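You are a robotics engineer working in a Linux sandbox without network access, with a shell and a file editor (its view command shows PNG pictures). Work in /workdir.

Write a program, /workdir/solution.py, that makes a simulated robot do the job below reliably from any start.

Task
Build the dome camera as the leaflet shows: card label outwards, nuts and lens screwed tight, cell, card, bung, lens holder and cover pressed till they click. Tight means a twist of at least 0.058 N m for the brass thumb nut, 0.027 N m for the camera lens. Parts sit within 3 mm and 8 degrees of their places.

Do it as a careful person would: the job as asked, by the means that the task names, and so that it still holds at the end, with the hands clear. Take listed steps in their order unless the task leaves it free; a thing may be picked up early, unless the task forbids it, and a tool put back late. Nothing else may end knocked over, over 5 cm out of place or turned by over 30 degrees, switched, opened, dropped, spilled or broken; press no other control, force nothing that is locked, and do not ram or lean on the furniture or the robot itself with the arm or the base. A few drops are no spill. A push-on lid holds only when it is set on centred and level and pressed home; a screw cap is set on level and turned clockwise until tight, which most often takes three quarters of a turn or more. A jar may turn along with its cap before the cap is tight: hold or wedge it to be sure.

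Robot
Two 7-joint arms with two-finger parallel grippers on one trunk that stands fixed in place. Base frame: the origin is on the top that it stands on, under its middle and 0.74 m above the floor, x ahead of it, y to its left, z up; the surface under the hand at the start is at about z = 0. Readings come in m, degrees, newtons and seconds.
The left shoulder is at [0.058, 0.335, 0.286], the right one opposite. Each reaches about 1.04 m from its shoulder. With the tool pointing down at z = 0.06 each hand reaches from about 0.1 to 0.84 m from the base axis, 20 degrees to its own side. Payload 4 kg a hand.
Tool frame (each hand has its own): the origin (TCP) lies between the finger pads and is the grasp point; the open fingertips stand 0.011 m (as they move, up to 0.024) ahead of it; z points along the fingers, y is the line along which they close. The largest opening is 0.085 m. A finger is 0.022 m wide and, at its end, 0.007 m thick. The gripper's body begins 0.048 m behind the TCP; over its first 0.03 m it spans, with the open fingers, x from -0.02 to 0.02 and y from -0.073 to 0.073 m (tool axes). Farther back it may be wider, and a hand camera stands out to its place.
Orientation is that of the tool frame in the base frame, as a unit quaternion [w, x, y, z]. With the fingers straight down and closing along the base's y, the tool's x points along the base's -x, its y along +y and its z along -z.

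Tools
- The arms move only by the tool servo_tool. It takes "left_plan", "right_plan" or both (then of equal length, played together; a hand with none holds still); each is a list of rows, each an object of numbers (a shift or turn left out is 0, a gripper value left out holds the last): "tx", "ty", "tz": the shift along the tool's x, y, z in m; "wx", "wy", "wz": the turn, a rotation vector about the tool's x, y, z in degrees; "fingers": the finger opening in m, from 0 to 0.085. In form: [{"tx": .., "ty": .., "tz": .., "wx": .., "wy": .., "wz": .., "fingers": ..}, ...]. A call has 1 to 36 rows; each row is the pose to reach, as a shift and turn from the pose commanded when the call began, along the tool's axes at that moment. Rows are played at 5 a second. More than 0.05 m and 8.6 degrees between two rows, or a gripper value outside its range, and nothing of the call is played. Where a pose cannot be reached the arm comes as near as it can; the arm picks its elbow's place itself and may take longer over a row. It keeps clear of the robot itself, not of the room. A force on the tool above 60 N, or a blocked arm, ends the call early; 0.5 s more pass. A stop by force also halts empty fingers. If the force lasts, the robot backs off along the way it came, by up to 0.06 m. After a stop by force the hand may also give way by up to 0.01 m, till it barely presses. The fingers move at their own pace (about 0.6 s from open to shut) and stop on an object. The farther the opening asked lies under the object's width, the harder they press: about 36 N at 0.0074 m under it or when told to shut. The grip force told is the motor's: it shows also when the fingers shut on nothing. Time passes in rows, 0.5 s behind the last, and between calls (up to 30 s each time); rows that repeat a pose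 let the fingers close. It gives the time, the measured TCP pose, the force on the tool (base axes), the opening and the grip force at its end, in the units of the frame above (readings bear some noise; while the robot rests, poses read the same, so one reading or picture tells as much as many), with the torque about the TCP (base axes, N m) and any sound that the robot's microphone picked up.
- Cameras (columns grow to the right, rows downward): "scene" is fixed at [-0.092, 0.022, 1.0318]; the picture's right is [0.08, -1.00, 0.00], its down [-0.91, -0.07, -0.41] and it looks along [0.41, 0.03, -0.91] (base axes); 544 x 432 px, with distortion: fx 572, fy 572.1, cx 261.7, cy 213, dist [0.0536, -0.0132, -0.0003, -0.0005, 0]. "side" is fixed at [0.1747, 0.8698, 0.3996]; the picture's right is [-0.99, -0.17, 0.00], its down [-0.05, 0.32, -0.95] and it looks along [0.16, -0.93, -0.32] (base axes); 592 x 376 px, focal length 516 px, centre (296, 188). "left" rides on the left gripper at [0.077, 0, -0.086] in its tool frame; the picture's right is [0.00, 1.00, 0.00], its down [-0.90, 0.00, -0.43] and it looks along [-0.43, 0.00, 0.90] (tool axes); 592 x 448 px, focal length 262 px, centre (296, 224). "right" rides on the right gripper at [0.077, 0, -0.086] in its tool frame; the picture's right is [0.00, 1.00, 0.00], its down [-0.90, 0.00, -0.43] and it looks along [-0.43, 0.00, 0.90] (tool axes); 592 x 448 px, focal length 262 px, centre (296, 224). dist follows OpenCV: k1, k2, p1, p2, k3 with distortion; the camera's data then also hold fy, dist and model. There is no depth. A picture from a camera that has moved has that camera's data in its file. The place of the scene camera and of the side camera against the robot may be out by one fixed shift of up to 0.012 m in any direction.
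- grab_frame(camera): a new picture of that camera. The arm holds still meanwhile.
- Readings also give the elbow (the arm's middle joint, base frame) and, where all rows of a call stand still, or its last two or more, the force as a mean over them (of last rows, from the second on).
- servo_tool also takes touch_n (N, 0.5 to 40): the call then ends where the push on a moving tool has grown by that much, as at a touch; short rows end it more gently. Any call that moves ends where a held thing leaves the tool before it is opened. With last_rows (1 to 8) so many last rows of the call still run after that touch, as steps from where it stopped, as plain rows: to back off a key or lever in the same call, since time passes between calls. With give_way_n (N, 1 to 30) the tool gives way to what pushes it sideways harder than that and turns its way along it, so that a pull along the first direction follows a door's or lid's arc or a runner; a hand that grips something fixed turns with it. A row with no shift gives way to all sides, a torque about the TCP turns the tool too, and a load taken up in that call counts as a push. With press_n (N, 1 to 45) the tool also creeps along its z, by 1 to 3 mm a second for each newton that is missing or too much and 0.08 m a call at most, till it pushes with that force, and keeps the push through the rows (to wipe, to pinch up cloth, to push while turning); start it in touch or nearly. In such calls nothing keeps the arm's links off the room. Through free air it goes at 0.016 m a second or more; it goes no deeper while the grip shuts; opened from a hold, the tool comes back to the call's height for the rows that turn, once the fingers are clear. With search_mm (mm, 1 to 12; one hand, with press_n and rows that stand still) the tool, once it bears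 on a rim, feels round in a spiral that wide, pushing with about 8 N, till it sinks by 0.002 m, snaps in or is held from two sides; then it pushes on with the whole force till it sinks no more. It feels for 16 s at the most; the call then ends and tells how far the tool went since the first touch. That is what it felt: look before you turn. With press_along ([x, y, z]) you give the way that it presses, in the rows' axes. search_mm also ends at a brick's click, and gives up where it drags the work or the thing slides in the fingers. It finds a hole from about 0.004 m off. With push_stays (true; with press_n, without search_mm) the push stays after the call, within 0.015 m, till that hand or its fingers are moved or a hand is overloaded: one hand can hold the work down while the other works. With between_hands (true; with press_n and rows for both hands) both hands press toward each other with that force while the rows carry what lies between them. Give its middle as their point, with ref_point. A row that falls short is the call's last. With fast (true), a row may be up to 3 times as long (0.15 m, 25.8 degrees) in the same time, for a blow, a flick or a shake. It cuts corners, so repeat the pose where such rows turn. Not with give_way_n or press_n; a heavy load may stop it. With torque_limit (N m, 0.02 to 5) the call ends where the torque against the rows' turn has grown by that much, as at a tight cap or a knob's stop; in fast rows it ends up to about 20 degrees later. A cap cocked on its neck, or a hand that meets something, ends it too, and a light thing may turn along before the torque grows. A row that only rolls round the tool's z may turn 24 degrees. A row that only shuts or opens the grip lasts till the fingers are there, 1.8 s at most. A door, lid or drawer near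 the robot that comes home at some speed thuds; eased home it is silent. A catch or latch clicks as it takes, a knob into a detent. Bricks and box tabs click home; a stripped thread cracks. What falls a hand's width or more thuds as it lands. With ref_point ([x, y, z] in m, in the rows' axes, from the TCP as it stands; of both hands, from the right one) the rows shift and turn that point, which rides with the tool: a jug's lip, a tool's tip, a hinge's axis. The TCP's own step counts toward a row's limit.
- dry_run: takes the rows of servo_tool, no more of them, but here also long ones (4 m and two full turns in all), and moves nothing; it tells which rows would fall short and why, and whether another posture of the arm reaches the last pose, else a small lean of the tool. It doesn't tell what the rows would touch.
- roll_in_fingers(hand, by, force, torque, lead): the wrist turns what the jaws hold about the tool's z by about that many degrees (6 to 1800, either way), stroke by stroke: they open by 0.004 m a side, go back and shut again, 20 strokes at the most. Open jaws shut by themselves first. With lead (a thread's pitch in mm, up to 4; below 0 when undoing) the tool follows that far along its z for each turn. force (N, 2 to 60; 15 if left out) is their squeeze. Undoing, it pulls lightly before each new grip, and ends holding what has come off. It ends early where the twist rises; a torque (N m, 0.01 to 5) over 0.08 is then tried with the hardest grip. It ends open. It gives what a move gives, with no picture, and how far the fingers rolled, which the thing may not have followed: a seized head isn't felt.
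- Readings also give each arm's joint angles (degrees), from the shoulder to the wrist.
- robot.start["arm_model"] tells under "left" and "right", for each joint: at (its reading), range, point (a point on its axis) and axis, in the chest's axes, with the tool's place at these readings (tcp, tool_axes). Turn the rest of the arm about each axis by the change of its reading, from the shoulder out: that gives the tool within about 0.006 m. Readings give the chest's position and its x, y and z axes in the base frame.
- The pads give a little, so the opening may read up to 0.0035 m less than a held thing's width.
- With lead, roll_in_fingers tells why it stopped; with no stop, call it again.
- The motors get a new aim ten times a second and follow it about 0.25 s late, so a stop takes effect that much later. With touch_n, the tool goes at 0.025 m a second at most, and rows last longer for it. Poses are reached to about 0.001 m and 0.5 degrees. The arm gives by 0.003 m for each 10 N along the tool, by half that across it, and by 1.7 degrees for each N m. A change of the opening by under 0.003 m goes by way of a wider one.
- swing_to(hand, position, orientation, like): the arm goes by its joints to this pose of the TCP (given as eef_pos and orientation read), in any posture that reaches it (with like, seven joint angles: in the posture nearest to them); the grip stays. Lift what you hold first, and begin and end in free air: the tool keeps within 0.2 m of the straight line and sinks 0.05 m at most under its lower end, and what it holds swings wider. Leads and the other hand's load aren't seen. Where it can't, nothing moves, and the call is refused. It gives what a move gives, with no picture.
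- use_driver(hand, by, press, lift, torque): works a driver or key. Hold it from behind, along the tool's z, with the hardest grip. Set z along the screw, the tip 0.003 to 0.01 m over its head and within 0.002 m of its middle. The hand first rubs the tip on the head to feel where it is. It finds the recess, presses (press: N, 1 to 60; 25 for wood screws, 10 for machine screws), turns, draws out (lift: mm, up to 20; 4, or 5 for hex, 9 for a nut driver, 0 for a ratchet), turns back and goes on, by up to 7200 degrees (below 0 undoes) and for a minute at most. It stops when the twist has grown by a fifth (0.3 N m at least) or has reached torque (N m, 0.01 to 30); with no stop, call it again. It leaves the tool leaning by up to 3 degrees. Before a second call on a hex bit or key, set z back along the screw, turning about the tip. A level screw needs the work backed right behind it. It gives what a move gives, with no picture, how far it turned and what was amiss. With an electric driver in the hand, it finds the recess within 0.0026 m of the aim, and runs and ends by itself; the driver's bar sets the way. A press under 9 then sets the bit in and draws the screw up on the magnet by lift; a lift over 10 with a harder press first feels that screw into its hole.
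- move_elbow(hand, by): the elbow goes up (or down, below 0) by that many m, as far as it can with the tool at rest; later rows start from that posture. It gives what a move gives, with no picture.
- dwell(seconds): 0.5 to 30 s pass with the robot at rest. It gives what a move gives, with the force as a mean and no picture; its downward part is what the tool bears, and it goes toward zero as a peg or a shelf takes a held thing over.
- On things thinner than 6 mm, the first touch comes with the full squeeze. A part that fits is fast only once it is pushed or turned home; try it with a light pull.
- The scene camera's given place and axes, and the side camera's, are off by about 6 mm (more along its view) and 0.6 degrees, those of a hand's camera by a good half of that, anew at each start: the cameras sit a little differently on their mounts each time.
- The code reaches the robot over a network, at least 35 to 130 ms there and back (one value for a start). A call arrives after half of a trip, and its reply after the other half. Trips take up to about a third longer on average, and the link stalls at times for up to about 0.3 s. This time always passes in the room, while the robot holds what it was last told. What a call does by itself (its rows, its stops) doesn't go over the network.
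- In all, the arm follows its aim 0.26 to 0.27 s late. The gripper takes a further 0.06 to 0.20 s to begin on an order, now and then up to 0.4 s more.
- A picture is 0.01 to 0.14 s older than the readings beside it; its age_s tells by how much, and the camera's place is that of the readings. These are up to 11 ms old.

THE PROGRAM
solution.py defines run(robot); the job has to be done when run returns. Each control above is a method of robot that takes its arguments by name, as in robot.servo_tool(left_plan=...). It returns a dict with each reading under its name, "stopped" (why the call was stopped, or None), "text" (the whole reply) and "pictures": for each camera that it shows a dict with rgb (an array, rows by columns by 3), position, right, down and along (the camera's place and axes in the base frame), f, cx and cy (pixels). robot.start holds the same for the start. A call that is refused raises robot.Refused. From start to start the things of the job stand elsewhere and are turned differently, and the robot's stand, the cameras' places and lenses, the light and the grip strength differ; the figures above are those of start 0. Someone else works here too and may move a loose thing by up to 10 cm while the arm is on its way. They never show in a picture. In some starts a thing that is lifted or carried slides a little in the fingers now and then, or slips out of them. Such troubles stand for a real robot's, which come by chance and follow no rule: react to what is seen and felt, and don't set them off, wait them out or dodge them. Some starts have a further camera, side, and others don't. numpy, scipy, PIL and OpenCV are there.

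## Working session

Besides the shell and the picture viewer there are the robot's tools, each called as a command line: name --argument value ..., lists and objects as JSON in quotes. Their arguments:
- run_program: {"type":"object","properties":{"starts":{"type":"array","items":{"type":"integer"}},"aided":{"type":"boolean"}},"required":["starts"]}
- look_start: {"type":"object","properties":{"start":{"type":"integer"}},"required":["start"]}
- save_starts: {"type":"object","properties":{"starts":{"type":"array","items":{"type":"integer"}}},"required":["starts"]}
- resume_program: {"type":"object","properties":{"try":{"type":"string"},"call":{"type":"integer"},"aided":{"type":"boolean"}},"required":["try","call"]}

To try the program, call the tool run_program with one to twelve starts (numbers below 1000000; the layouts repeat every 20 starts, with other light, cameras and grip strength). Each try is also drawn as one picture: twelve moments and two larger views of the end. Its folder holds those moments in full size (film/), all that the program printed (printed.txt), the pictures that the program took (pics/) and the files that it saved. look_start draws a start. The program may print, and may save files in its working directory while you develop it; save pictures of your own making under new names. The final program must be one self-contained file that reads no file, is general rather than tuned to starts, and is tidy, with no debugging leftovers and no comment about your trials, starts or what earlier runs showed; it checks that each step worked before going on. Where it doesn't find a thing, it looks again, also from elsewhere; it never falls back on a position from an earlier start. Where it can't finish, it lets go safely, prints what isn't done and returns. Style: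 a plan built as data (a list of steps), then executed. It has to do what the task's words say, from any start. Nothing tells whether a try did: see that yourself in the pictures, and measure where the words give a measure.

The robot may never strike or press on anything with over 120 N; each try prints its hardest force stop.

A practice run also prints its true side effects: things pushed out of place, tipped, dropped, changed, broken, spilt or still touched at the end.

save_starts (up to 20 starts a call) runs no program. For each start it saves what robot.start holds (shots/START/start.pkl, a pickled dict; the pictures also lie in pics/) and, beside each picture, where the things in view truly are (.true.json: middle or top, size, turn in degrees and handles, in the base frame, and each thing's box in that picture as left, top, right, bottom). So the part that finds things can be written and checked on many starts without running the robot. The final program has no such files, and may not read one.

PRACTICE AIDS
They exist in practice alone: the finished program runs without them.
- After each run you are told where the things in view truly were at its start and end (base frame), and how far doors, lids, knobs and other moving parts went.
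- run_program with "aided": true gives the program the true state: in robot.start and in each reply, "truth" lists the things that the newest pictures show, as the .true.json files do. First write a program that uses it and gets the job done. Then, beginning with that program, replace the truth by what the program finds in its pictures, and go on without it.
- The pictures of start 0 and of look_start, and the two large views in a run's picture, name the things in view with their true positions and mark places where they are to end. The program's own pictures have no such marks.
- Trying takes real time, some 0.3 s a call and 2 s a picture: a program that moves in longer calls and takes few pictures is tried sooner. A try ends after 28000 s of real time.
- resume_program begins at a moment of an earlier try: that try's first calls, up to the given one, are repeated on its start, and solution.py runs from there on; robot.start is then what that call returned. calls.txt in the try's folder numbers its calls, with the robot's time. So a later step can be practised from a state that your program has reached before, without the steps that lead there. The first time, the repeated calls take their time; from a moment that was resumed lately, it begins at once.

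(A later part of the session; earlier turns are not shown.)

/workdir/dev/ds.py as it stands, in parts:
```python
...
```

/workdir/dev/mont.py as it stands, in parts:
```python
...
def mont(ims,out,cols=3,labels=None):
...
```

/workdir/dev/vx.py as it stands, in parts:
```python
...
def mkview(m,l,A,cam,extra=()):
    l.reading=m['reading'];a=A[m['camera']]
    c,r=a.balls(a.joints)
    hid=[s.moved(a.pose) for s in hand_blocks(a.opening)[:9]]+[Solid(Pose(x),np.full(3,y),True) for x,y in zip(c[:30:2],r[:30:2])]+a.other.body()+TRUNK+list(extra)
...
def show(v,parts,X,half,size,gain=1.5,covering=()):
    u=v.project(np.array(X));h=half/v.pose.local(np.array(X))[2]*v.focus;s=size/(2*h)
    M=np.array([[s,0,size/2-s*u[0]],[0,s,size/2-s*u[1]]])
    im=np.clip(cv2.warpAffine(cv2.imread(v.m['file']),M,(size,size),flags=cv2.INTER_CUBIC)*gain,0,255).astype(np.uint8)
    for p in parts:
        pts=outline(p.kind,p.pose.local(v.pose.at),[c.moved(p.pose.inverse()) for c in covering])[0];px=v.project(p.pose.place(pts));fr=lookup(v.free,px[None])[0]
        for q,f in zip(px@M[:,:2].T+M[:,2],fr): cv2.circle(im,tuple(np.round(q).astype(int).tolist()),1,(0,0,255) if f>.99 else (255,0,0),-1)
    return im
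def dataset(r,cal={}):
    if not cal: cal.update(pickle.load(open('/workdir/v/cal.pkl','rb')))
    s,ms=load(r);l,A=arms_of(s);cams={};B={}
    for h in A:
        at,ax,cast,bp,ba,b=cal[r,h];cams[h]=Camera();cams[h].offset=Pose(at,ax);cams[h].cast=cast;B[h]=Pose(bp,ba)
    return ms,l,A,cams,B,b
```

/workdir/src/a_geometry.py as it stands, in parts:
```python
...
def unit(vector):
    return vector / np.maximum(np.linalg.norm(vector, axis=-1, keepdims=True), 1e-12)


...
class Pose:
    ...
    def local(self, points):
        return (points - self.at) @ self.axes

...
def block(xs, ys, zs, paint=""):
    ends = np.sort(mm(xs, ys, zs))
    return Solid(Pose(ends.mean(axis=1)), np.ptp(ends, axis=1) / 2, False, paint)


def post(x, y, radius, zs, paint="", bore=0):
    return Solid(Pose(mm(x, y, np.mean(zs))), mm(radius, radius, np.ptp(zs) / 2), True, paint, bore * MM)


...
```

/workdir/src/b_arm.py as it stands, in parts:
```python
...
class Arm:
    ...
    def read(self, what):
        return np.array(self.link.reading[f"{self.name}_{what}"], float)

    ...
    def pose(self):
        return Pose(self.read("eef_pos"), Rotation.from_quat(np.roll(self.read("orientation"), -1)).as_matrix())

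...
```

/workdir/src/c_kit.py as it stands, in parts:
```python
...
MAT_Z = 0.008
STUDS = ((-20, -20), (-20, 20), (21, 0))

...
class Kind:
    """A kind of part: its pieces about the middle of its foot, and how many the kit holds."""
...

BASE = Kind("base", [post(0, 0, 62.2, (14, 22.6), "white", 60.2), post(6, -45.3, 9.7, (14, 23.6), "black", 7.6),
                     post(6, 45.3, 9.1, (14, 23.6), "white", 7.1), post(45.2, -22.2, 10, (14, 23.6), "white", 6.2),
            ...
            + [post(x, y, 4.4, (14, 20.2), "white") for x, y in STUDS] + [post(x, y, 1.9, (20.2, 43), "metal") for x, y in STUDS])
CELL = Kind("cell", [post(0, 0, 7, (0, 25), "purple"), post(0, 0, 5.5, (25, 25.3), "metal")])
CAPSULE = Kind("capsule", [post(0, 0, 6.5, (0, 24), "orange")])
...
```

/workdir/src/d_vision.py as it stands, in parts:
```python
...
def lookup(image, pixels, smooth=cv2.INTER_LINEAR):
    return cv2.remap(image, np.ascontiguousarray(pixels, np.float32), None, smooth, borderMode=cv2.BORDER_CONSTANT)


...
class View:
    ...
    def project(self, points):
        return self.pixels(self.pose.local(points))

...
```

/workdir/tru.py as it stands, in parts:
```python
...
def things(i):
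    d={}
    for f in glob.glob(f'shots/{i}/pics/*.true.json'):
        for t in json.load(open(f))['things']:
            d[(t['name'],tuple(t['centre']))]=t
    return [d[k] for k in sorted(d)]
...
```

```bash
cd /workdir && cat dev/rec.py dev/e5.py dev/ds.py dev/vx.py build lg tru.py
```

```text
# ---- development harness (never part of the final program)
import pickle as _pk, time as _tm
np.set_printoptions(precision=4, suppress=True, linewidth=170)
def extra(text):
    keep = [l for l in text.split('\n') if l.strip() and not l.startswith(('left_', 'right_', 'time', 'chest', 'left joints', 'right joints', 'hardest', 'stops so'))]
    return ' | '.join(keep)[:400]
class Recorder:
    def __init__(s, robot):
        s._r = robot; s.start = robot.start; s.Refused = robot.Refused; s.n = 0; s.pics = 0; s.tag = ''
        s.log = open('log.txt', 'w'); s.meta = open('meta.pkl', 'wb'); s.last = robot.start
        _pk.dump({k: v for k, v in robot.start.items() if k != 'pictures'}, s.meta)
    def note(s, *a):
        print('#', *a, file=s.log, flush=True)
    def __getattr__(s, name):
        def call(**k):
            try: r = getattr(s._r, name)(**k)
            except s.Refused as e:
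                s.note('REFUSED', name, e); raise
            if name != 'dry_run': s.n += 1
            if 'left_eef_pos' in r: s.last = r
            if name == 'grab_frame':
                s.truth = r.get('truth') or []; c = k['camera']; m = {a: b for a, b in r['pictures'][c].items() if a != 'rgb'}
                m.update(camera=c, index=s.pics, call=s.n, tag=s.tag, truth=r.get('truth'), reading={a: b for a, b in s.last.items() if a.startswith(('left_', 'right_'))})
                _pk.dump(m, s.meta); s.meta.flush()
                print(s.n, 'PIC', s.pics, c, s.tag, file=s.log, flush=True); s.pics += 1
            elif 'left_eef_pos' in r:
                h = k.get('hand') or ('left' if 'left_plan' in k else 'right' if 'right_plan' in k else getattr(s, 'h', 'right')); s.h = h
                q = r[h + '_orientation']; A = Rotation.from_quat(np.roll(q, -1)).as_matrix(); P = Pose(np.array(r[h + '_eef_pos']), A)
                o = {a: (round(b, 3) if isinstance(b, float) else b) for a, b in k.items() if not a.endswith('_plan') and a not in ('hand', 'position', 'orientation', 'like')}
                ex = {a: b for a, b in r.items() if not a.startswith(('left', 'right', 'chest')) and a not in ('text', 'pictures', 'truth', 'time', 'stopped', 'hardest press of base, trunk or arm so far', 'stops so far')}
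                print(s.n, 't%.0f' % r['time'], name[:5], h[0], len(k.get(h + '_plan', [])), o or '', 'p', (P.at * 1000).round(1), 'yaw %.1f tilt %.1f' % (wrap(P.yaw), 180 - P.tilt), 'F', r[h + '_wrist_force'], 'Tz', r[h + '_torque'][2],
                      'op %.1f g %.0f' % (r[h + '_opening'] * 1000, r[h + '_finger_force']), 'j3 %.0f j7 %.0f' % (r[h + '_joint angles'][2], r[h + '_joint angles'][6]), r['stopped'] or '', ex or '', extra(r['text']), file=s.log, flush=True)
            return r
        return call
SHORT={'clock cell':CELL,'drying capsule':CAPSULE,'cable hole bung':BUNG,'memory card':CARD,'blue circuit board':BLUE_BOARD,'board spacer':SPACER,'green sensor board':GREEN_BOARD,'brass thumb nut':NUT,'lens holder':HOLDER,'night lamp ring':RING,'camera lens':LENS,'lens collar':COLLAR,'dome cover':COVER}
import os, sys, json
# kind: width, tips above foot, yaws
GR={CELL:(14,14,None),CAPSULE:(13,12,None),BUNG:(19,11,None),CARD:(2.1,20,(90,-90)),BLUE_BOARD:(56,-3,(90,-90)),GREEN_BOARD:(56,-3,(90,-90)),SPACER:(12,4,None),NUT:(13.5,5,None),HOLDER:(20,5.5,(0,90,180,-90)),RING:(50,-1,None),LENS:(20,10,None),COLLAR:(31,6,None),COVER:(53,50,None)}
# kind, seat, entry z, how
SEQ=[(CELL,(6,-45.3,13.5),22.4,'press'),(CAPSULE,(6,45.3,13.5),22.4,'set'),(BUNG,(45.2,-22.2,13.4),22.4,'press'),(CARD,(-46.6,0,14),27.7,'press'),(BLUE_BOARD,(0,0,19),43,'set')]+[(SPACER,(x,y,20.6),43,'set') for x,y in STUDS]+[(GREEN_BOARD,(0,0,32.6),43,'set')]+[(NUT,(x,y,34.2),43,'screw') for x,y in STUDS]+[(HOLDER,(0,0,34.2),38.2,'press'),(RING,(0,0,44.2),54.2,'set'),(LENS,(0,0,47.2),54.2,'screw'),(COLLAR,(0,0,48.2),69,'set'),(COVER,(0,0,13),22,'press')]
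def grasp(k, pose, yaw):
    w, tips, _ = GR[k]
    return pose @ Pose(Z * (tips * MM + tip_reach(w * MM)), tool_axes(yaw))
def run(robot):
    start = int(os.getcwd().split('start')[-1]); var = start // 20 % 3
    rec = Recorder(robot); link = Link(rec); bench = Bench(); note = rec.note
    H = {h: Hand(link, h, bench) for h in ('left', 'right')}; H['left'].other = H['right']; H['right'].other = H['left']
    def look(a, tag): rec.tag = tag; return a.look()
    sys.path.insert(0, '/workdir'); cwd = os.getcwd(); os.chdir('/workdir'); from tru import things; T = things(start % 20); os.chdir(cwd)
    vs = []
    for a in sorted(H.values(), key=lambda a: -a.pose.at[1] * a.side):
        a.swing(Pose(np.array([0.33, 0.2 * a.side, 0.27]), tool_axes(0)), TRUNK + a.other.body(), WIDE, []); vs.append(look(a, 'first'))
    base = find_base(vs); bench.base = base; b = base.pose.at
    for a in H.values(): a.splay = np.degrees(np.arcsin(np.clip((b[1] * a.side + 0.40 - 0.335) / 0.28, 0, 0.85)))
    for a in (H['left'], H['right']):
        a.other.park(); vs = []
        for yaw, lean in ((0, 0), (60, 25), (90, -25), (180, 0), (135, 25)):
            try: a.travel(a.aimed(b + Z * 0.02, 0.17, yaw * a.side, lean)); vs.append(look(a, 'calib'))
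            except Trouble as e: note('calib', yaw, lean, e)
        B = calibrate(vs, a.camera, base); note('CAL', a.name, B.pose.at * 1e3, B.pose.yaw, B.score, a.camera.offset.at * 1e3, rotvec_of(a.camera.offset.axes))
        if a.name == 'left': bench.base = Part(BASE, Pose(B.pose.at * [1, 1, 0], np.eye(3))); b = bench.base.pose.at
        a.bias = B.pose.at - b
        g = Pose(b + mm(70, 80 * a.side, 38), tool_axes(90 * a.side)); a.travel(g, 0.02); look(a, 'fingers')
        a.servo([g.shifted(-Z * 0.001 * i) for i in range(1, 14)], touch_n=3); a.rest(1); note('TOUCH tips z', (a.pose.at[2] - tip_reach(a.opening)) * 1e3, a.read('wrist_force')); a.move(g.shifted(Z * 0.05), WIDE)
    for t in T:
        if t['name'] in SHORT:
            k = SHORT[t['name']]; z = t['foot_top_z'][0]; z = 0.0083 if 0.007 < z < .01 else z
            bench.loose.append(Part(k, Pose(np.r_[t['centre'][:2], z], turn(Z * (t['yaw'] if k is HOLDER else 0)))))
    if not any(p.kind is COVER for p in bench.loose): bench.loose.append(Part(COVER, Pose(b + mm(100, -295, 8))))
    for k, seat, entry, how in SEQ:
        note('=====', k.name); w, tips, yaws = GR[k]; w *= MM; op = min(WIDE, w + (0.012 if k is not CARD else 0.02)); seat = Pose(b + mm(*seat)); best = None
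        for p in [p for p in bench.loose if p.kind is k]:
            for a in H.values():
                sol = bench.everything(p) + [post(*a.other.shoulder[:2] / MM, 50, (0, 700))]
                for yaw in yaws or range(-180, 180, 15):
                    g = grasp(k, p.pose, yaw); c = clearance([s for s in sol if s.half[0] < .8 and s.half[1] != .38], g.place(hand_points(op)))
                    if c < 0.002 or a.posture_for(g.backed(0.08), bench.tall(), op, between(g.backed(0.08), g)) is None: continue
                    s = min(c, 0.008) * 1e3 - abs(wrap(g.yaw - 90 * a.side)) / 60 - np.linalg.norm(g.at - a.shoulder) * 5
                    if best is None or s > best[0]: best = s, p, a, yaw
        if best is None: note('NO GRASP'); continue
        _, p, a, yaw = best; a.other.park()
        g = grasp(k, p.pose, yaw); a.travel(g.backed(0.07), op, onward=between(g.backed(0.07), g)); v = look(a, 'close ' + k.name)
        for t in link.reading.get('truth') or []:
            if SHORT.get(t['name']) is k and np.linalg.norm(np.array(t['centre']) - p.middle) < 0.11 and k.count == 1: note('truth', t['centre'], t['yaw'])
        q = p
        if k not in (CARD, COVER):
            q = best_shift([v], p, spots(.004, .0005)); q = align([v], q, (2, 2, 0, 0, 0, 0 if k.round else 3)); note('seen', q.pose.at * 1e3, q.pose.yaw, 'moved', (q.pose.at - p.pose.at) * 1e3, rate([v], q))
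        g = grasp(k, q.pose, yaw); a.move(g.backed(k.height - tips * MM + 0.006)); a.settle(g.backed(k.height - tips * MM + 0.006))
        r = a.servo(between(a.pose, g), touch_n=5); a.settle(g); v = look(a, 'around ' + k.name)
        if k not in (CARD, COVER):
            q2 = align([v], q, (2, 2, 0, 0, 0, 0 if k.round else 3)); note('again', (q2.pose.at - q.pose.at) * 1e3, rate([v], q2))
        a.grip(max(0, w - 0.007)); held = a.pose.inverse() @ q.pose; held.at[1] = 0; bench.loose.remove(p)
        if k is HOLDER or not k.round: held.axes = tool_axes(yaw).T
        a.servo(between(a.pose, a.pose.backed(0.025)), touch_n=15)
        sol = bench.everything(); best = None
        for yw in yaws or range(-180, 180, 15):
            g = grasp(k, seat, yw); c = clearance([s for s in sol if s.half[0] < .8 and s.half[1] != .38], g.place(hand_points(w + 0.003)))
            if yaws and k is not HOLDER and yw != yaw: continue
            if a.posture_for(g.backed(0.08), bench.tall(), op, between(g.backed(0.08), g)) is None: continue
            s = min(c, 0.006) * 1e3 - abs(wrap(yw - 90 * a.side)) / 90
            if best is None or s > best[0]: best = s, yw, c
        note('seat yaw', best); axes = tool_axes(best[1]); lift = entry * MM - seat.at[2] + 0.005
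        def tool(z): return Pose(seat.at + Z * z - axes @ held.at, axes)
        a.travel(tool(lift + 0.015), onward=between(tool(lift), tool(0))); v = look(a, 'held ' + k.name)
        if k is not COVER:
            h0 = Part(k, a.pose @ held); h1 = align([v], h0, (2, 0.3, 0, 0, 0, 0), a.pose.axes); h2 = align([v], h0, (2, 0.3, 2, 0, 3, 0), a.pose.axes)
            B = align([v], bench.base, (1, 1, 0, 0, 0, 0.5), covering=bench.built() + h0.solids())
            note('held', held.at * 1e3, 'fit x', a.pose.local(h1.pose.at) * 1e3, 'fit xz', a.pose.local(h2.pose.at) * 1e3, h2.pose.tilt, rate([v], h2), 'base', (B.pose.at - b) * 1e3, B.pose.yaw)
        a.move(tool(lift)); a.settle(tool(lift), 0.0003)
        def foot(): return ((a.pose @ held).at - b) * 1e3
        r = a.servo(between(a.pose, tool(-0.003)), touch_n=3); a.rest(); note('first touch foot', foot())
        if foot()[2] > seat.at[2] * 1e3 + 3 and how != 'screw' and var != 2:
            a.servo([a.pose] * 5, press_n=8, search_mm=3); note('searched foot', foot())
        if how == 'screw':
            a.servo([a.pose] * 5, press_n=3); note('pressed foot', foot())
            for i in range(5):
                r = link.call('roll_in_fingers', hand=a.name, by=720, force=(20, 30, 15)[var], torque=(0.075 if k is NUT else 0.04), lead=(1.0, 0.7, 2.0)[var]); note('rolled foot', foot())
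                if 'twist' in r['text'] or 'tight' in r['text']: break
        else:
            for f in ((6, 12, 18, 25, 35) if how == 'press' else (4,)):
                r = a.servo([a.pose] * 8, press_n=f); note('press', f, 'foot', foot())
                if 'click' in r['text']: break
            look(a, 'seated ' + k.name)
        a.grip(w + 0.003); a.move(a.pose.backed(0.06)); v = look(a, 'placed ' + k.name)
        for t in rec.truth:
            if SHORT.get(t['name']) is k and np.linalg.norm((np.array(t['centre']) - seat.at)[:2]) < 0.02: note('TRUTH', (np.array(t['centre']) - b) * 1e3, t['yaw'], t['tilt'], t['foot_top_z'])
        bench.fitted.append(Part(k, seat))
    a.park()
import sys,glob,pickle,cv2,numpy as np,os
sys.path.insert(0,'/workdir/dev'); from mont import mont
np.set_printoptions(precision=4,suppress=True,linewidth=170)
SHORT={'clock cell':'cell','drying capsule':'capsule','cable hole bung':'bung','memory card':'card','blue circuit board':'blue board','board spacer':'spacer','green sensor board':'green board','brass thumb nut':'nut','lens holder':'holder','night lamp ring':'ring','camera lens':'lens','lens collar':'collar','dome cover':'cover','dome camera base':'base','dome camera leaflet':'leaflet'}
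def load(run):
    f=open(run+'/meta.pkl','rb');start=pickle.load(f);ms=[]
    while True:
        try: ms.append(pickle.load(f))
        except Exception: break
    fs=[p for p in sorted(glob.glob(run+'/pics/*.png'),key=lambda p:int(os.path.basename(p).split('_')[0])) if not os.path.basename(p).startswith('000_')]
    fs=fs[len(fs)-len(ms):] if len(fs)>len(ms) else fs
    for m,p in zip(ms,fs): m['file']=p
    return start,ms[:len(fs)]
def rgb(m): return cv2.imread(m['file'])[...,::-1]
def pj(m,X):
    q=(np.array(X)-m['position'])@np.array([m['right'],m['down'],m['along']]).T
    return q[...,:2]/q[...,2:]*m['f']+[m['cx'],m['cy']],q[...,2]
def crop(m,X,half_m,size,gain=1.3):
    u,d=pj(m,X);h=half_m/d*m['f'];s=size/(2*h)
    M=np.array([[s,0,size/2-s*u[0]],[0,s,size/2-s*u[1]]])
    return np.clip(cv2.warpAffine(cv2.imread(m['file']),M,(size,size),flags=cv2.INTER_CUBIC)*gain,0,255).astype(np.uint8)
RUNS=sorted(glob.glob('/workdir/runs/00[567]_*'))
import time
from ds import *
import ds
for f in sorted(glob.glob('/workdir/src/*.py')): exec(compile(open(f).read().replace('from dataclasses','from dataclasses'),f,'exec'),globals())
KN={'cell':CELL,'capsule':CAPSULE,'bung':BUNG,'card':CARD,'blue board':BLUE_BOARD,'spacer':SPACER,'green board':GREEN_BOARD,'nut':NUT,'holder':HOLDER,'ring':RING,'lens':LENS,'collar':COLLAR,'cover':COVER}
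class FR:
    def __init__(s,start): s.start=start
def arms_of(start):
    l=Link(FR(start));A={h:Arm(l,h,list) for h in('left','right')};A['left'].other=A['right'];A['right'].other=A['left'];return l,A
def mkview(m,l,A,cam,extra=()):
    l.reading=m['reading'];a=A[m['camera']]
    c,r=a.balls(a.joints)
    hid=[s.moved(a.pose) for s in hand_blocks(a.opening)[:9]]+[Solid(Pose(x),np.full(3,y),True) for x,y in zip(c[:30:2],r[:30:2])]+a.other.body()+TRUNK+list(extra)
    v=View(dict(m,rgb=ds.rgb(m),position=a.pose.place(CAMERA_AT)),cam,hid);v.m=m;v.tool=a.pose;return v
def show(v,parts,X,half,size,gain=1.5,covering=()):
    u=v.project(np.array(X));h=half/v.pose.local(np.array(X))[2]*v.focus;s=size/(2*h)
    M=np.array([[s,0,size/2-s*u[0]],[0,s,size/2-s*u[1]]])
    im=np.clip(cv2.warpAffine(cv2.imread(v.m['file']),M,(size,size),flags=cv2.INTER_CUBIC)*gain,0,255).astype(np.uint8)
    for p in parts:
        pts=outline(p.kind,p.pose.local(v.pose.at),[c.moved(p.pose.inverse()) for c in covering])[0];px=v.project(p.pose.place(pts));fr=lookup(v.free,px[None])[0]
        for q,f in zip(px@M[:,:2].T+M[:,2],fr): cv2.circle(im,tuple(np.round(q).astype(int).tolist()),1,(0,0,255) if f>.99 else (255,0,0),-1)
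    return im
def dataset(r,cal={}):
    if not cal: cal.update(pickle.load(open('/workdir/v/cal.pkl','rb')))
    s,ms=load(r);l,A=arms_of(s);cams={};B={}
    for h in A:
        at,ax,cast,bp,ba,b=cal[r,h];cams[h]=Camera();cams[h].offset=Pose(at,ax);cams[h].cast=cast;B[h]=Pose(bp,ba)
    return ms,l,A,cams,B,b
#!/bin/bash
# usage: build [dev files...]
cd /workdir; cat src/*.py "$@" > solution.py; python -m py_compile solution.py && wc -l solution.py
#!/bin/bash
# lg run from-pattern [n]
sed -E 's/ j3 -?[0-9]+ j7 -?[0-9]+//; s/ +/ /g; s/np.float64//g; s/; the commanded pose is now the measured one//' /workdir/runs/$1/log.txt | awk -v p="$2" '$0~p{f=1} f' | head -${3:-60} | cut -c1-${4:-260}
import json,glob
def things(i):
    d={}
    for f in glob.glob(f'shots/{i}/pics/*.true.json'):
        for t in json.load(open(f))['things']:
            d[(t['name'],tuple(t['centre']))]=t
    return [d[k] for k in sorted(d)]
if __name__=='__main__':
  for i in range(20):
    print('---',i)
    for t in things(i):
        print('  ',t['name'][:14].ljust(14),t['centre'],t['yaw'],t['tilt'],t['foot_top_z'], t['size'] if i==0 else '',{k:v for k,v in t.items() if k not in('name','centre','yaw','tilt','foot_top_z','size','box')} or '')
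```

```bash
cd /workdir && python tru.py | head -24; ls runs; cat dev/t2.py; cat dev/t1.py
```

```text
--- 0
   blue circuit b [0.335, 0.195, 0.023] -90.0 0 [0.017, 0.028] [0.056, 0.056, 0.011] 
   board spacer   [0.387, 0.356, 0.015] 143.0 0 [0.008, 0.021] [0.012, 0.012, 0.012] 
   board spacer   [0.481, -0.001, 0.014] 56.0 0 [0.008, 0.02] [0.012, 0.012, 0.012] 
   board spacer   [0.483, 0.034, 0.014] -149.0 0 [0.008, 0.02] [0.012, 0.012, 0.012] 
   brass thumb nu [0.091, -0.207, 0.005] 52.0 0 [0.0, 0.01] [0.014, 0.013, 0.01] 
   brass thumb nu [0.446, -0.02, 0.013] -64.0 0 [0.008, 0.018] [0.014, 0.013, 0.01] 
   brass thumb nu [0.518, -0.205, 0.005] 149.0 0 [0.0, 0.01] [0.014, 0.013, 0.01] 
   cable hole bun [0.472, 0.275, 0.018] -4.0 0 [0.008, 0.027] [0.019, 0.019, 0.019] 
   camera lens    [0.153, -0.317, 0.011] -138.0 0 [0.0, 0.021] [0.02, 0.02, 0.021] 
   clock cell     [0.466, 0.127, 0.021] 159.0 0 [0.008, 0.035] [0.014, 0.014, 0.026] 
   drying capsule [0.152, -0.025, 0.012] -26.0 0 [0.0, 0.024] [0.013, 0.013, 0.024] 
   green sensor b [0.335, 0.295, 0.02] -90.0 0 [0.017, 0.023] [0.056, 0.056, 0.006] 
   lens collar    [0.128, 0.046, 0.009] 12.0 0 [0.0, 0.018] [0.031, 0.031, 0.018] 
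   lens holder    [0.262, -0.342, 0.018] 60.0 0 [0.008, 0.028] [0.02, 0.02, 0.02] 
   memory card    [0.255, 0.28, 0.024] -90.0 0 [0.008, 0.04] [0.024, 0.002, 0.032] 
   night lamp rin [0.33, -0.105, 0.02] -90.0 0 [0.017, 0.023] [0.05, 0.05, 0.006] 
--- 1
   blue circuit b [0.285, 0.145, 0.023] -90.0 0 [0.017, 0.028]  
   board spacer   [0.102, 0.202, 0.006] 152.0 0 [0.0, 0.012]  
   board spacer   [0.178, -0.049, 0.014] -150.0 0 [0.008, 0.02]  
   board spacer   [0.395, -0.054, 0.014] 18.0 0 [0.008, 0.02]  
   brass thumb nu [0.1, -0.106, 0.005] 109.0 0 [0.0, 0.01]  
   brass thumb nu [0.129, 0.068, 0.005] -82.0 0 [0.0, 0.01]  
002_start0
003_start0
004_start20
005_start13
005_start6
006_start0
006_start10
006_start12
006_start16
006_start17
006_start19
006_start3
006_start7
007_start25
007_start42
007_start5
008_start25
009_start25
from vx import *
ims={};col={};R={}
for r in RUNS:
    ms,l,A,cams,B,b=dataset(r)
    for m in ms:
        if not m['tag'].startswith('close') or m['tag'] in('close cover',): continue
        ts=[t for t in m['truth'] if t['name']==m['tag'][6:]]
        if not ts or SHORT.get(ts[0]['name']) not in KN: continue
        t=min(ts,key=lambda t:np.linalg.norm(pj(m,t['centre'])[0]-[296,215]))
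        if t['tilt']: continue
        k=KN[SHORT[t['name']]];h=m['camera'];v=mkview(m,l,A,cams[h])
        z=t['foot_top_z'][0];z=0.0083 if 0.007<z<.01 else z
        p=Part(k,Pose(np.r_[t['centre'][:2],z]+B[h].at-b,turn(Z*(t['yaw'] if k is HOLDER else 0))));p0=p
        p=best_shift([v],p,spots(.003,.0005));p=align([v],p,(2,2,0,0,0,0 if k.round else 3))
        e,c,sh=v.match(p,np.zeros((1,3)))[:,0]
        R.setdefault(k.name,[]).append(np.r_[(p.pose.at-p0.pose.at)[:2]*1e3,e,c,((p.pose.at-p0.pose.at)@v.tool.axes)[0]*1e3])
        ims.setdefault(k.name,[]).append(show(v,[p],p.middle,max(k.radius*1.5,k.height*.75),200))
        eye=p.pose.local(v.pose.at);f=np.flatnonzero(np.sum(unit(eye-k.skin)*k.normals,1)>.25);f=f[unhidden(k.pieces,k.skin[f],eye)]
        cs=lookup(v.colours,v.project(p.pose.place(k.skin[f]))[None])[0]
        for i,cc in zip(f,cs):
            name=[n for n,x in PAINTS.items() if np.allclose(x,k.paints[i])][0];col.setdefault((name,k.name,k.normals[i,2]>.5),[]).append(cc)
for k,v in R.items(): v=np.array(v);print(k.ljust(12),len(v),'mean',v.mean(0).round(2),'sd',v.std(0).round(2),'min',v.min(0)[2:4].round(2))
for k in sorted(col): c=np.array(col[k]);print(k,np.median(c,0).round(2),(np.diff(np.percentile(c,[10,90],axis=0),axis=0)[0]/2.56).round(2))
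L=[]
for k,v in ims.items(): L+=(v*4)[:4]
mont(L,'/workdir/v/a.png',8)
from vx import *
out={};ims=[]
for r in RUNS:
    s,ms=load(r);l,A=arms_of(s);cams={h:Camera() for h in A};t=time.time()
    ring=[t for m in ms for t in m['truth'] if t['name'].startswith('night')][0]['centre'];b=np.array([ring[0]-.01,ring[1]+.135,0])
    vs=[mkview(m,l,A,cams[m['camera']]) for m in ms if m['tag']=='first']
    base=Part(BASE,Pose(b+[.002,-.002,0]));0 and print(r[-7:],'find',((base.pose.at-b)*1e3).round(1),round(base.score,2),'%.1fs'%(time.time()-t),[c.cast for c in cams.values()])
    for h in A:
        t=time.time();vs=[mkview(m,l,A,cams[h]) for m in ms if m['tag']=='calib' and m['camera']==h]
        B=calibrate(vs,cams[h],base);o=cams[h].offset
        print('   ',h,len(vs),((B.pose.at-b)*1e3).round(2),'yaw %.2f'%B.pose.yaw,round(B.score,2),(o.at*1e3).round(1),rotvec_of(o.axes).round(2),'%.1fs'%(time.time()-t))
        out[r,h]=(o.at,o.axes,cams[h].cast,B.pose.at,B.pose.axes,b)
        if len(ims)<2: ims.append(show(vs[-1],[B],B.middle,.085,800))
pickle.dump(out,open('/workdir/v/cal.pkl','wb'));mont(ims,'/workdir/v/a.png',2)Traceback (most recent call last):
  File "/workdir/tru.py", line 12, in <module>
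    print('  ',t['name'][:14].ljust(14),t['centre'],t['yaw'],t['tilt'],t['foot_top_z'], t['size'] if i==0 else '',{k:v for k,v in t.items() if k not in('name','centre','yaw','tilt','foot_top_z','size','box')} or '')
    ~~~~~^^^^^^^^^^^^^^^^^^^^^^^^^^^^^^^^^^^^^^^^^^^^^^^^^^^^^^^^^^^^^^^^^^^^^^^^^^^^^^^^^^^^^^^^^^^^^^^^^^^^^^^^^^^^^^^^^^^^^^^^^^^^^^^^^^^^^^^^^^^^^^^^^^^^^^^^^^^^^^^^^^^^^^^^^^^^^^^^^^^^^^^^^^^^^^^^^^^^^^^^^^^^^^
BrokenPipeError: [Errno 32] Broken pipe
```

View /workdir/start0/pics/000_scene.png

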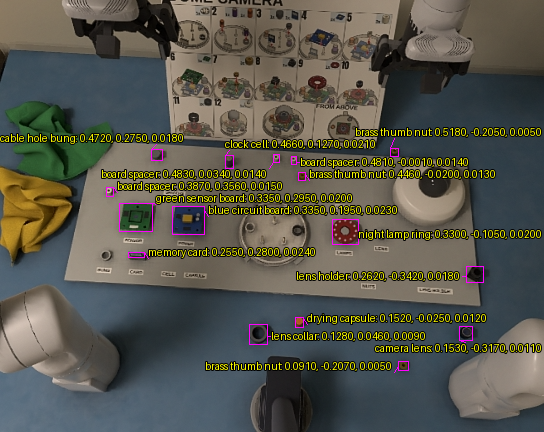

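```bash
cd /workdir && python - <<'E'
import re
p='src/c_kit.py';s=open(p).read()
s=s.replace('STUDS = ((-20, -20), (-20, 20), (21, 0))','STUDS = ((-20, -20), (-20, 20), (21, 0))')
a=s.index('BASE = Kind(');b=s.index('CELL = Kind')
s=s[:a]+'''BASE = Kind("base", [post(0, 0, 62.2, (14, 22.5), "white", 60.2), post(6, -45.3, 9.7, (14, 24), "black", 7.6),
                     post(6, 45.3, 9.1, (14, 23.5), "white", 7.1), post(45.2, -22, 10, (14, 23.5), "white", 6.2),
                     block((-49.5, -43.7), (-14.4, 14.4), (14, 29), "metal")]
            + [post(x, y, 4.4, (14, 20.5), "white") for x, y in STUDS] + [post(x, y, 1.9, (20.5, 43), "metal") for x, y in STUDS])
'''+s[b:]
open(p,'w').write(s)
E
cd dev && time python t1.py 2>&1 | tail -30 && python t2.py | head -14
```

```text
    left 4 [0.28 0.07 0.  ] yaw 0.19 0.59 [-3.4 -0.7 -6.2] [ 0.13  0.02 -0.37] 2.9s
    right 4 [0.43 0.11 0.  ] yaw -0.33 0.57 [-4.  -1.9 -1.3] [ 0.06 -0.19  0.22] 2.9s
    left 4 [-0.18  0.24  0.  ] yaw 0.27 0.63 [ 0.3 -1.4 -2.5] [-0.12  0.37 -0.4 ] 3.1s
    right 3 [-0.04 -0.04  0.  ] yaw -0.07 0.61 [-2.6 -0.2 -3.2] [-0.37  0.22  0.15] 2.4s
    left 4 [-0.36  0.29  0.  ] yaw 0.07 0.57 [ 0.4  1.3 -7.6] [ 0.37  0.06 -0.12] 3.4s
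    right 4 [-0.07  0.26  0.  ] yaw 0.50 0.58 [1.2 0.5 4.5] [ 0.5   0.1  -0.49] 3.0s
    left 3 [0.46 0.28 0.  ] yaw 0.29 0.57 [ 2.3 -1.6 -0.8] [0.14 0.28 0.07] 2.4s
    right 4 [0.08 0.17 0.  ] yaw 0.17 0.58 [1.4 2.2 3.5] [ 0.16  0.16 -0.12] 3.3s
    left 4 [0.13 0.2  0.  ] yaw -0.07 0.61 [-1.6 -0.8  0.5] [ 0.1   0.01 -0.02] 3.5s
    right 4 [ 0.05 -0.09  0.  ] yaw -0.13 0.58 [-0.9  1.1 -5.5] [0.47 0.05 0.12] 3.4s
    left 4 [-0.04 -0.07  0.  ] yaw 0.34 0.61 [-3.2  2.4 -6. ] [-0.24  0.13 -0.2 ] 3.2s
    right 4 [ 0.1  -0.08  0.  ] yaw -0.17 0.6 [-2.3  1.8 -2.6] [ 0.53 -0.01  0.14] 2.9s
    left 4 [-0.07  0.06  0.  ] yaw 0.34 0.58 [ 2.4  1.3 -3.4] [-0.28  0.26  0.14] 4.0s
    right 4 [-0.3  -0.07  0.  ] yaw 0.48 0.6 [2.9 2.2 0. ] [ 0.38  0.38 -0.53] 4.4s
    left 4 [ 0.1  -0.47  0.  ] yaw 0.15 0.58 [ 0.9 -1.3 -5.9] [-0.01  0.48 -0.21] 3.8s
    right 4 [ 0.12 -0.16  0.  ] yaw -0.47 0.57 [ 5.8 -0.6  0.3] [-0.04 -0.31  0.58] 3.5s
    left 4 [0.07 0.2  0.  ] yaw 0.33 0.58 [-0.4 -1.1 -6.5] [ 0.01 -0.33 -0.4 ] 3.5s
    right 3 [ 0.04 -0.07  0.  ] yaw 0.03 0.58 [ 1.5  2.5 -6.4] [ 0.26  0.12 -0.23] 2.6s
    left 4 [ 0.21 -0.17  0.  ] yaw 0.44 0.6 [-3.  2. -4.] [ 0.15  0.17 -0.35] 3.5s
    right 4 [ 0.11 -0.07  0.  ] yaw -0.01 0.58 [-1.1 -2.  -8.4] [ 0.31 -0.29 -0.02] 3.6s
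    left 5 [-0.09 -0.06  0.  ] yaw 0.13 0.58 [-0.8 -0.3 -3.8] [ 0.14  0.11 -0.01] 4.0s
    right 5 [-0.14 -0.05  0.  ] yaw -0.10 0.55 [-2.  -0.1 -9.5] [ 0.02 -0.18 -0.29] 4.1s
    left 5 [-0.08  0.13  0.  ] yaw 0.11 0.58 [ 1.2 -2.5  3.6] [ 0.31 -0.    0.12] 4.2s
    right 5 [0.05 0.08 0.  ] yaw -0.14 0.56 [ 0.4  0.7 -5.9] [-0.15 -0.13  0.21] 3.6s
    left 5 [-0.22  0.27  0.  ] yaw 0.23 0.59 [-2.  -0.6  2.1] [-0.26 -0.07 -0.16] 3.3s
    right 5 [-0.16  0.04  0.  ] yaw 0.08 0.59 [ 1.1  1.8 -3.4] [-0.18 -0.07 -0.09] 4.4s
nut          23 mean [0.03 0.05 0.77 0.73 0.18] sd [0.41 0.44 0.07 0.13 0.42] min [0.5  0.47]
lens holder  10 mean [ 0.    0.04  0.59  0.81 -0.47] sd [0.51 0.53 0.04 0.06 0.38] min [0.5 0.7]
collar       7 mean [-0.08 -0.13  0.73  0.9  -0.21] sd [0.33 0.35 0.05 0.03 0.23] min [0.64 0.85]
lamp ring    10 mean [-0.43 -0.11  0.84  0.86 -1.01] sd [0.91 0.52 0.04 0.12 0.41] min [0.79 0.59]
lens         9 mean [-0.3   0.21  0.82  0.73 -0.46] sd [0.76 0.29 0.06 0.13 0.6 ] min [0.71 0.49]
spacer       24 mean [0.03 0.01 0.74 0.9  0.14] sd [0.78 0.42 0.05 0.04 0.78] min [0.64 0.76]
cell         8 mean [ 0.17 -0.27  0.76  0.87 -0.22] sd [0.29 0.54 0.03 0.03 0.45] min [0.7 0.8]
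bung         9 mean [0.39 0.08 0.64 0.88 0.64] sd [0.68 0.63 0.08 0.09 0.63] min [0.51 0.7 ]
green board  9 mean [ 0.16  0.14  0.75  0.39 -0.14] sd [0.18 0.2  0.02 0.02 0.2 ] min [0.72 0.36]
card         9 mean [ -0.19 -10.65   0.38   0.57  10.22] sd [ 0.3  15.92  0.21  0.19 15.04] min [-0.11  0.23]
blue board   9 mean [ 0.14  0.24  0.81  0.53 -0.24] sd [0.18 0.32 0.01 0.02 0.32] min [0.78 0.5 ]
capsule      8 mean [-0.36 -0.11  0.81  0.81  0.13] sd [0.57 0.48 0.04 0.09 0.68] min [0.74 0.71]
('black', 'blue board', np.True_) [-0.71 -0.09  0.29] [0.43 0.12 0.18]
('black', 'green board', np.False_) [-0.74 -0.16 -0.14] [0.32 0.08 0.07]
real	1m32.726s
user	1m47.566s
sys	0m1.397s
```

```bash
cd /workdir/dev && cat > t6.py <<'E'
from vx import *
ims=[]
for r in RUNS:
    ms,l,A,cams,B,b=dataset(r)
    tr=[t for m in ms for t in (m['truth'] or []) if 'cover' in t['name']]
    print(r[-10:],b,[ (m['index'],m['tag']) for m in ms if 'cover' in m['tag']],tr[:1])
    for m in ms:
        if 'cover' in m['tag'] and len(ims)<4: ims.append(cv2.imread(m['file']))
mont(ims,'/workdir/v/a.png',2)
E
python t6.py; cd ..; python - <<'E'
from tru import things
for i in range(20):
    T=things(i);ring=[t for t in T if t['name'].startswith('night')][0]['centre']
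    for t in T:
        if 'cover' in t['name'] or 'base' in t['name']: print(i,t,[round(t['centre'][0]-ring[0]+.01,3),round(t['centre'][1]-ring[1]-.135,3)])
E
```

```text
05_start13 [0.32 0.13 0.  ] [(16, 'close cover')] []
005_start6 [ 0.27 -0.12  0.  ] [(15, 'close cover')] []
006_start0 [0.32 0.03 0.  ] [(17, 'close cover')] []
06_start10 [ 0.27 -0.02  0.  ] [(16, 'close cover')] []
06_start12 [ 0.32 -0.02  0.  ] [(15, 'close cover')] []
06_start16 [ 0.32 -0.17  0.  ] [(14, 'close cover')] []
06_start17 [ 0.27 -0.02  0.  ] [(15, 'close cover')] [{'name': 'dome cover', 'centre': [0.37, -0.315, 0.053], 'size': [0.132, 0.132, 0.09], 'yaw': -90.0, 'tilt': 0, 'foot_top_z': [0.008, 0.098]}]
06_start19 [ 0.32 -0.02  0.  ] [(15, 'close cover')] []
006_start3 [ 0.27 -0.12  0.  ] [(16, 'close cover')] [{'name': 'dome cover', 'centre': [0.445, -0.432, 0.053], 'size': [0.132, 0.132, 0.09], 'yaw': 170.0, 'tilt': 0, 'foot_top_z': [0.008, 0.098]}]
006_start7 [ 0.32 -0.02  0.  ] [(18, 'close cover')] []
07_start25 [0.32 0.03 0.  ] [] []
07_start42 [ 0.32 -0.02  0.  ] [] []
007_start5 [0.32 0.03 0.  ] [] []
3 {'name': 'dome cover', 'centre': [0.445, -0.432, 0.053], 'size': [0.132, 0.132, 0.09], 'yaw': 170.0, 'tilt': 0, 'foot_top_z': [0.008, 0.098], 'box': [0, 39, 44, 136]} [0.175, -0.312]
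17 {'name': 'dome cover', 'centre': [0.37, -0.315, 0.053], 'size': [0.132, 0.132, 0.09], 'yaw': -90.0, 'tilt': 0, 'foot_top_z': [0.008, 0.098]} [0.1, -0.295]
```

View /workdir/v/a.png

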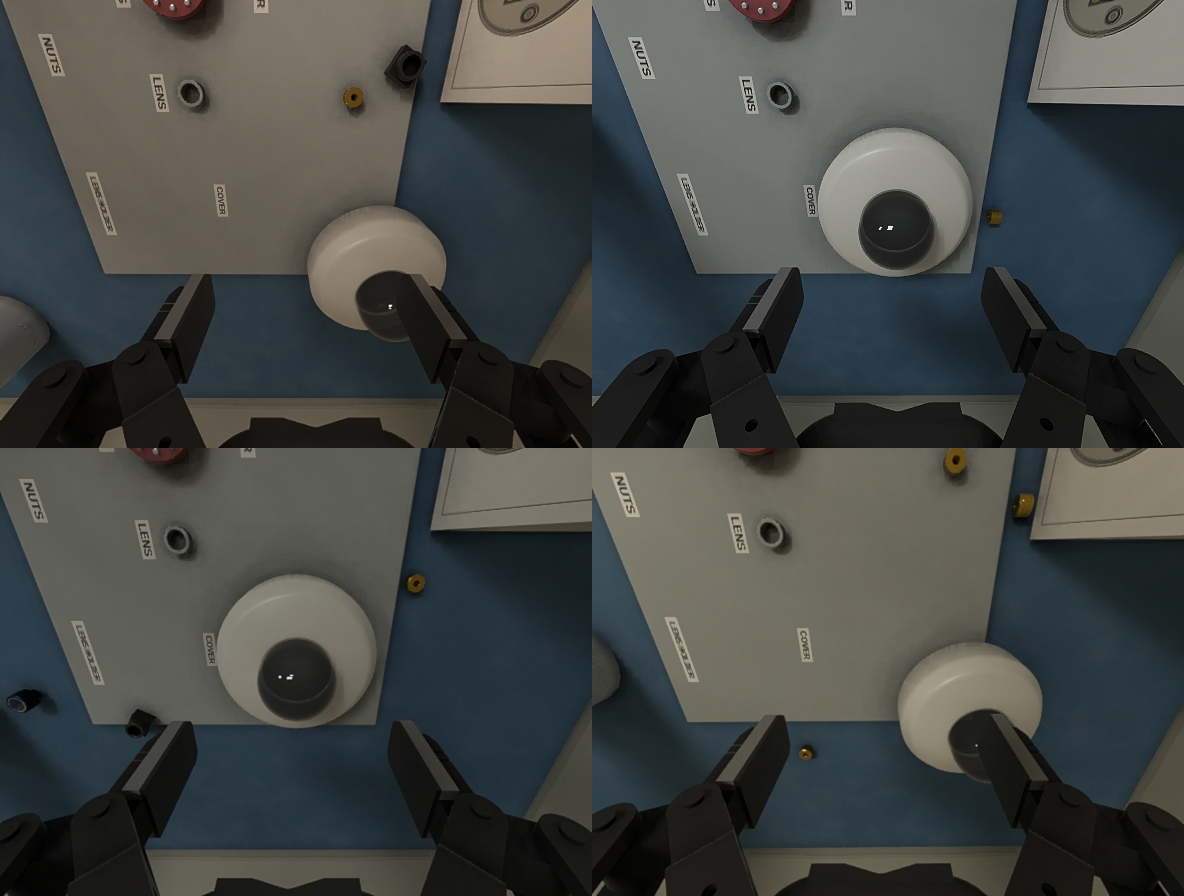

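```bash
cd /workdir/dev && cat > t6.py <<'E'
from vx import *
ims=[]
for r in RUNS:
    if not r.endswith(('start17','start0','start6')): continue
    ms,l,A,cams,B,b=dataset(r)
    X0=b+[.1,-.295,.05]
    for m in ms:
        v=mkview(m,l,A,cams[m['camera']]);u=v.project(X0);d=v.pose.local(X0)[2]
        if d>0.05 and 60<u[0]<530 and 50<u[1]<400 and lookup(v.free,u[None,None])[0,0]>.5:
            e=unit(v.pose.at-X0);ims.append((e[2],show(v,[],X0,.085,400)));print(r[-7:],m['index'],m['tag'],d.round(2),e.round(2))
ims.sort(key=lambda t:t[0]);mont([i for _,i in ims[:6]],'/workdir/v/a.png',3)
E
python t6.py
```

```text
_start6 0 first 0.33 [-0.3   0.54  0.79]
_start6 5 survey 0.34 [-0.3   0.77  0.56]
_start6 6 survey 0.27 [-0.41  0.51  0.75]
_start6 7 survey 0.2 [-0.47 -0.03  0.88]
_start6 9 close brass thumb nut 0.12 [0.42 0.36 0.83]
_start6 15 close cover 0.21 [-0.03  0.42  0.91]
_start0 1 first 0.34 [-0.47  0.19  0.86]
_start0 6 survey 0.33 [-0.3   0.78  0.56]
_start0 7 survey 0.26 [-0.41  0.51  0.76]
_start0 8 survey 0.2 [-0.47 -0.04  0.88]
_start0 17 close cover 0.2 [-0.01  0.42  0.91]
start17 1 first 0.33 [-0.33  0.34  0.88]
start17 6 survey 0.34 [-0.3   0.77  0.56]
start17 7 survey 0.27 [-0.4   0.51  0.77]
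start17 8 survey 0.2 [-0.46 -0.03  0.89]
start17 15 close cover 0.21 [-0.01  0.4   0.92]
```

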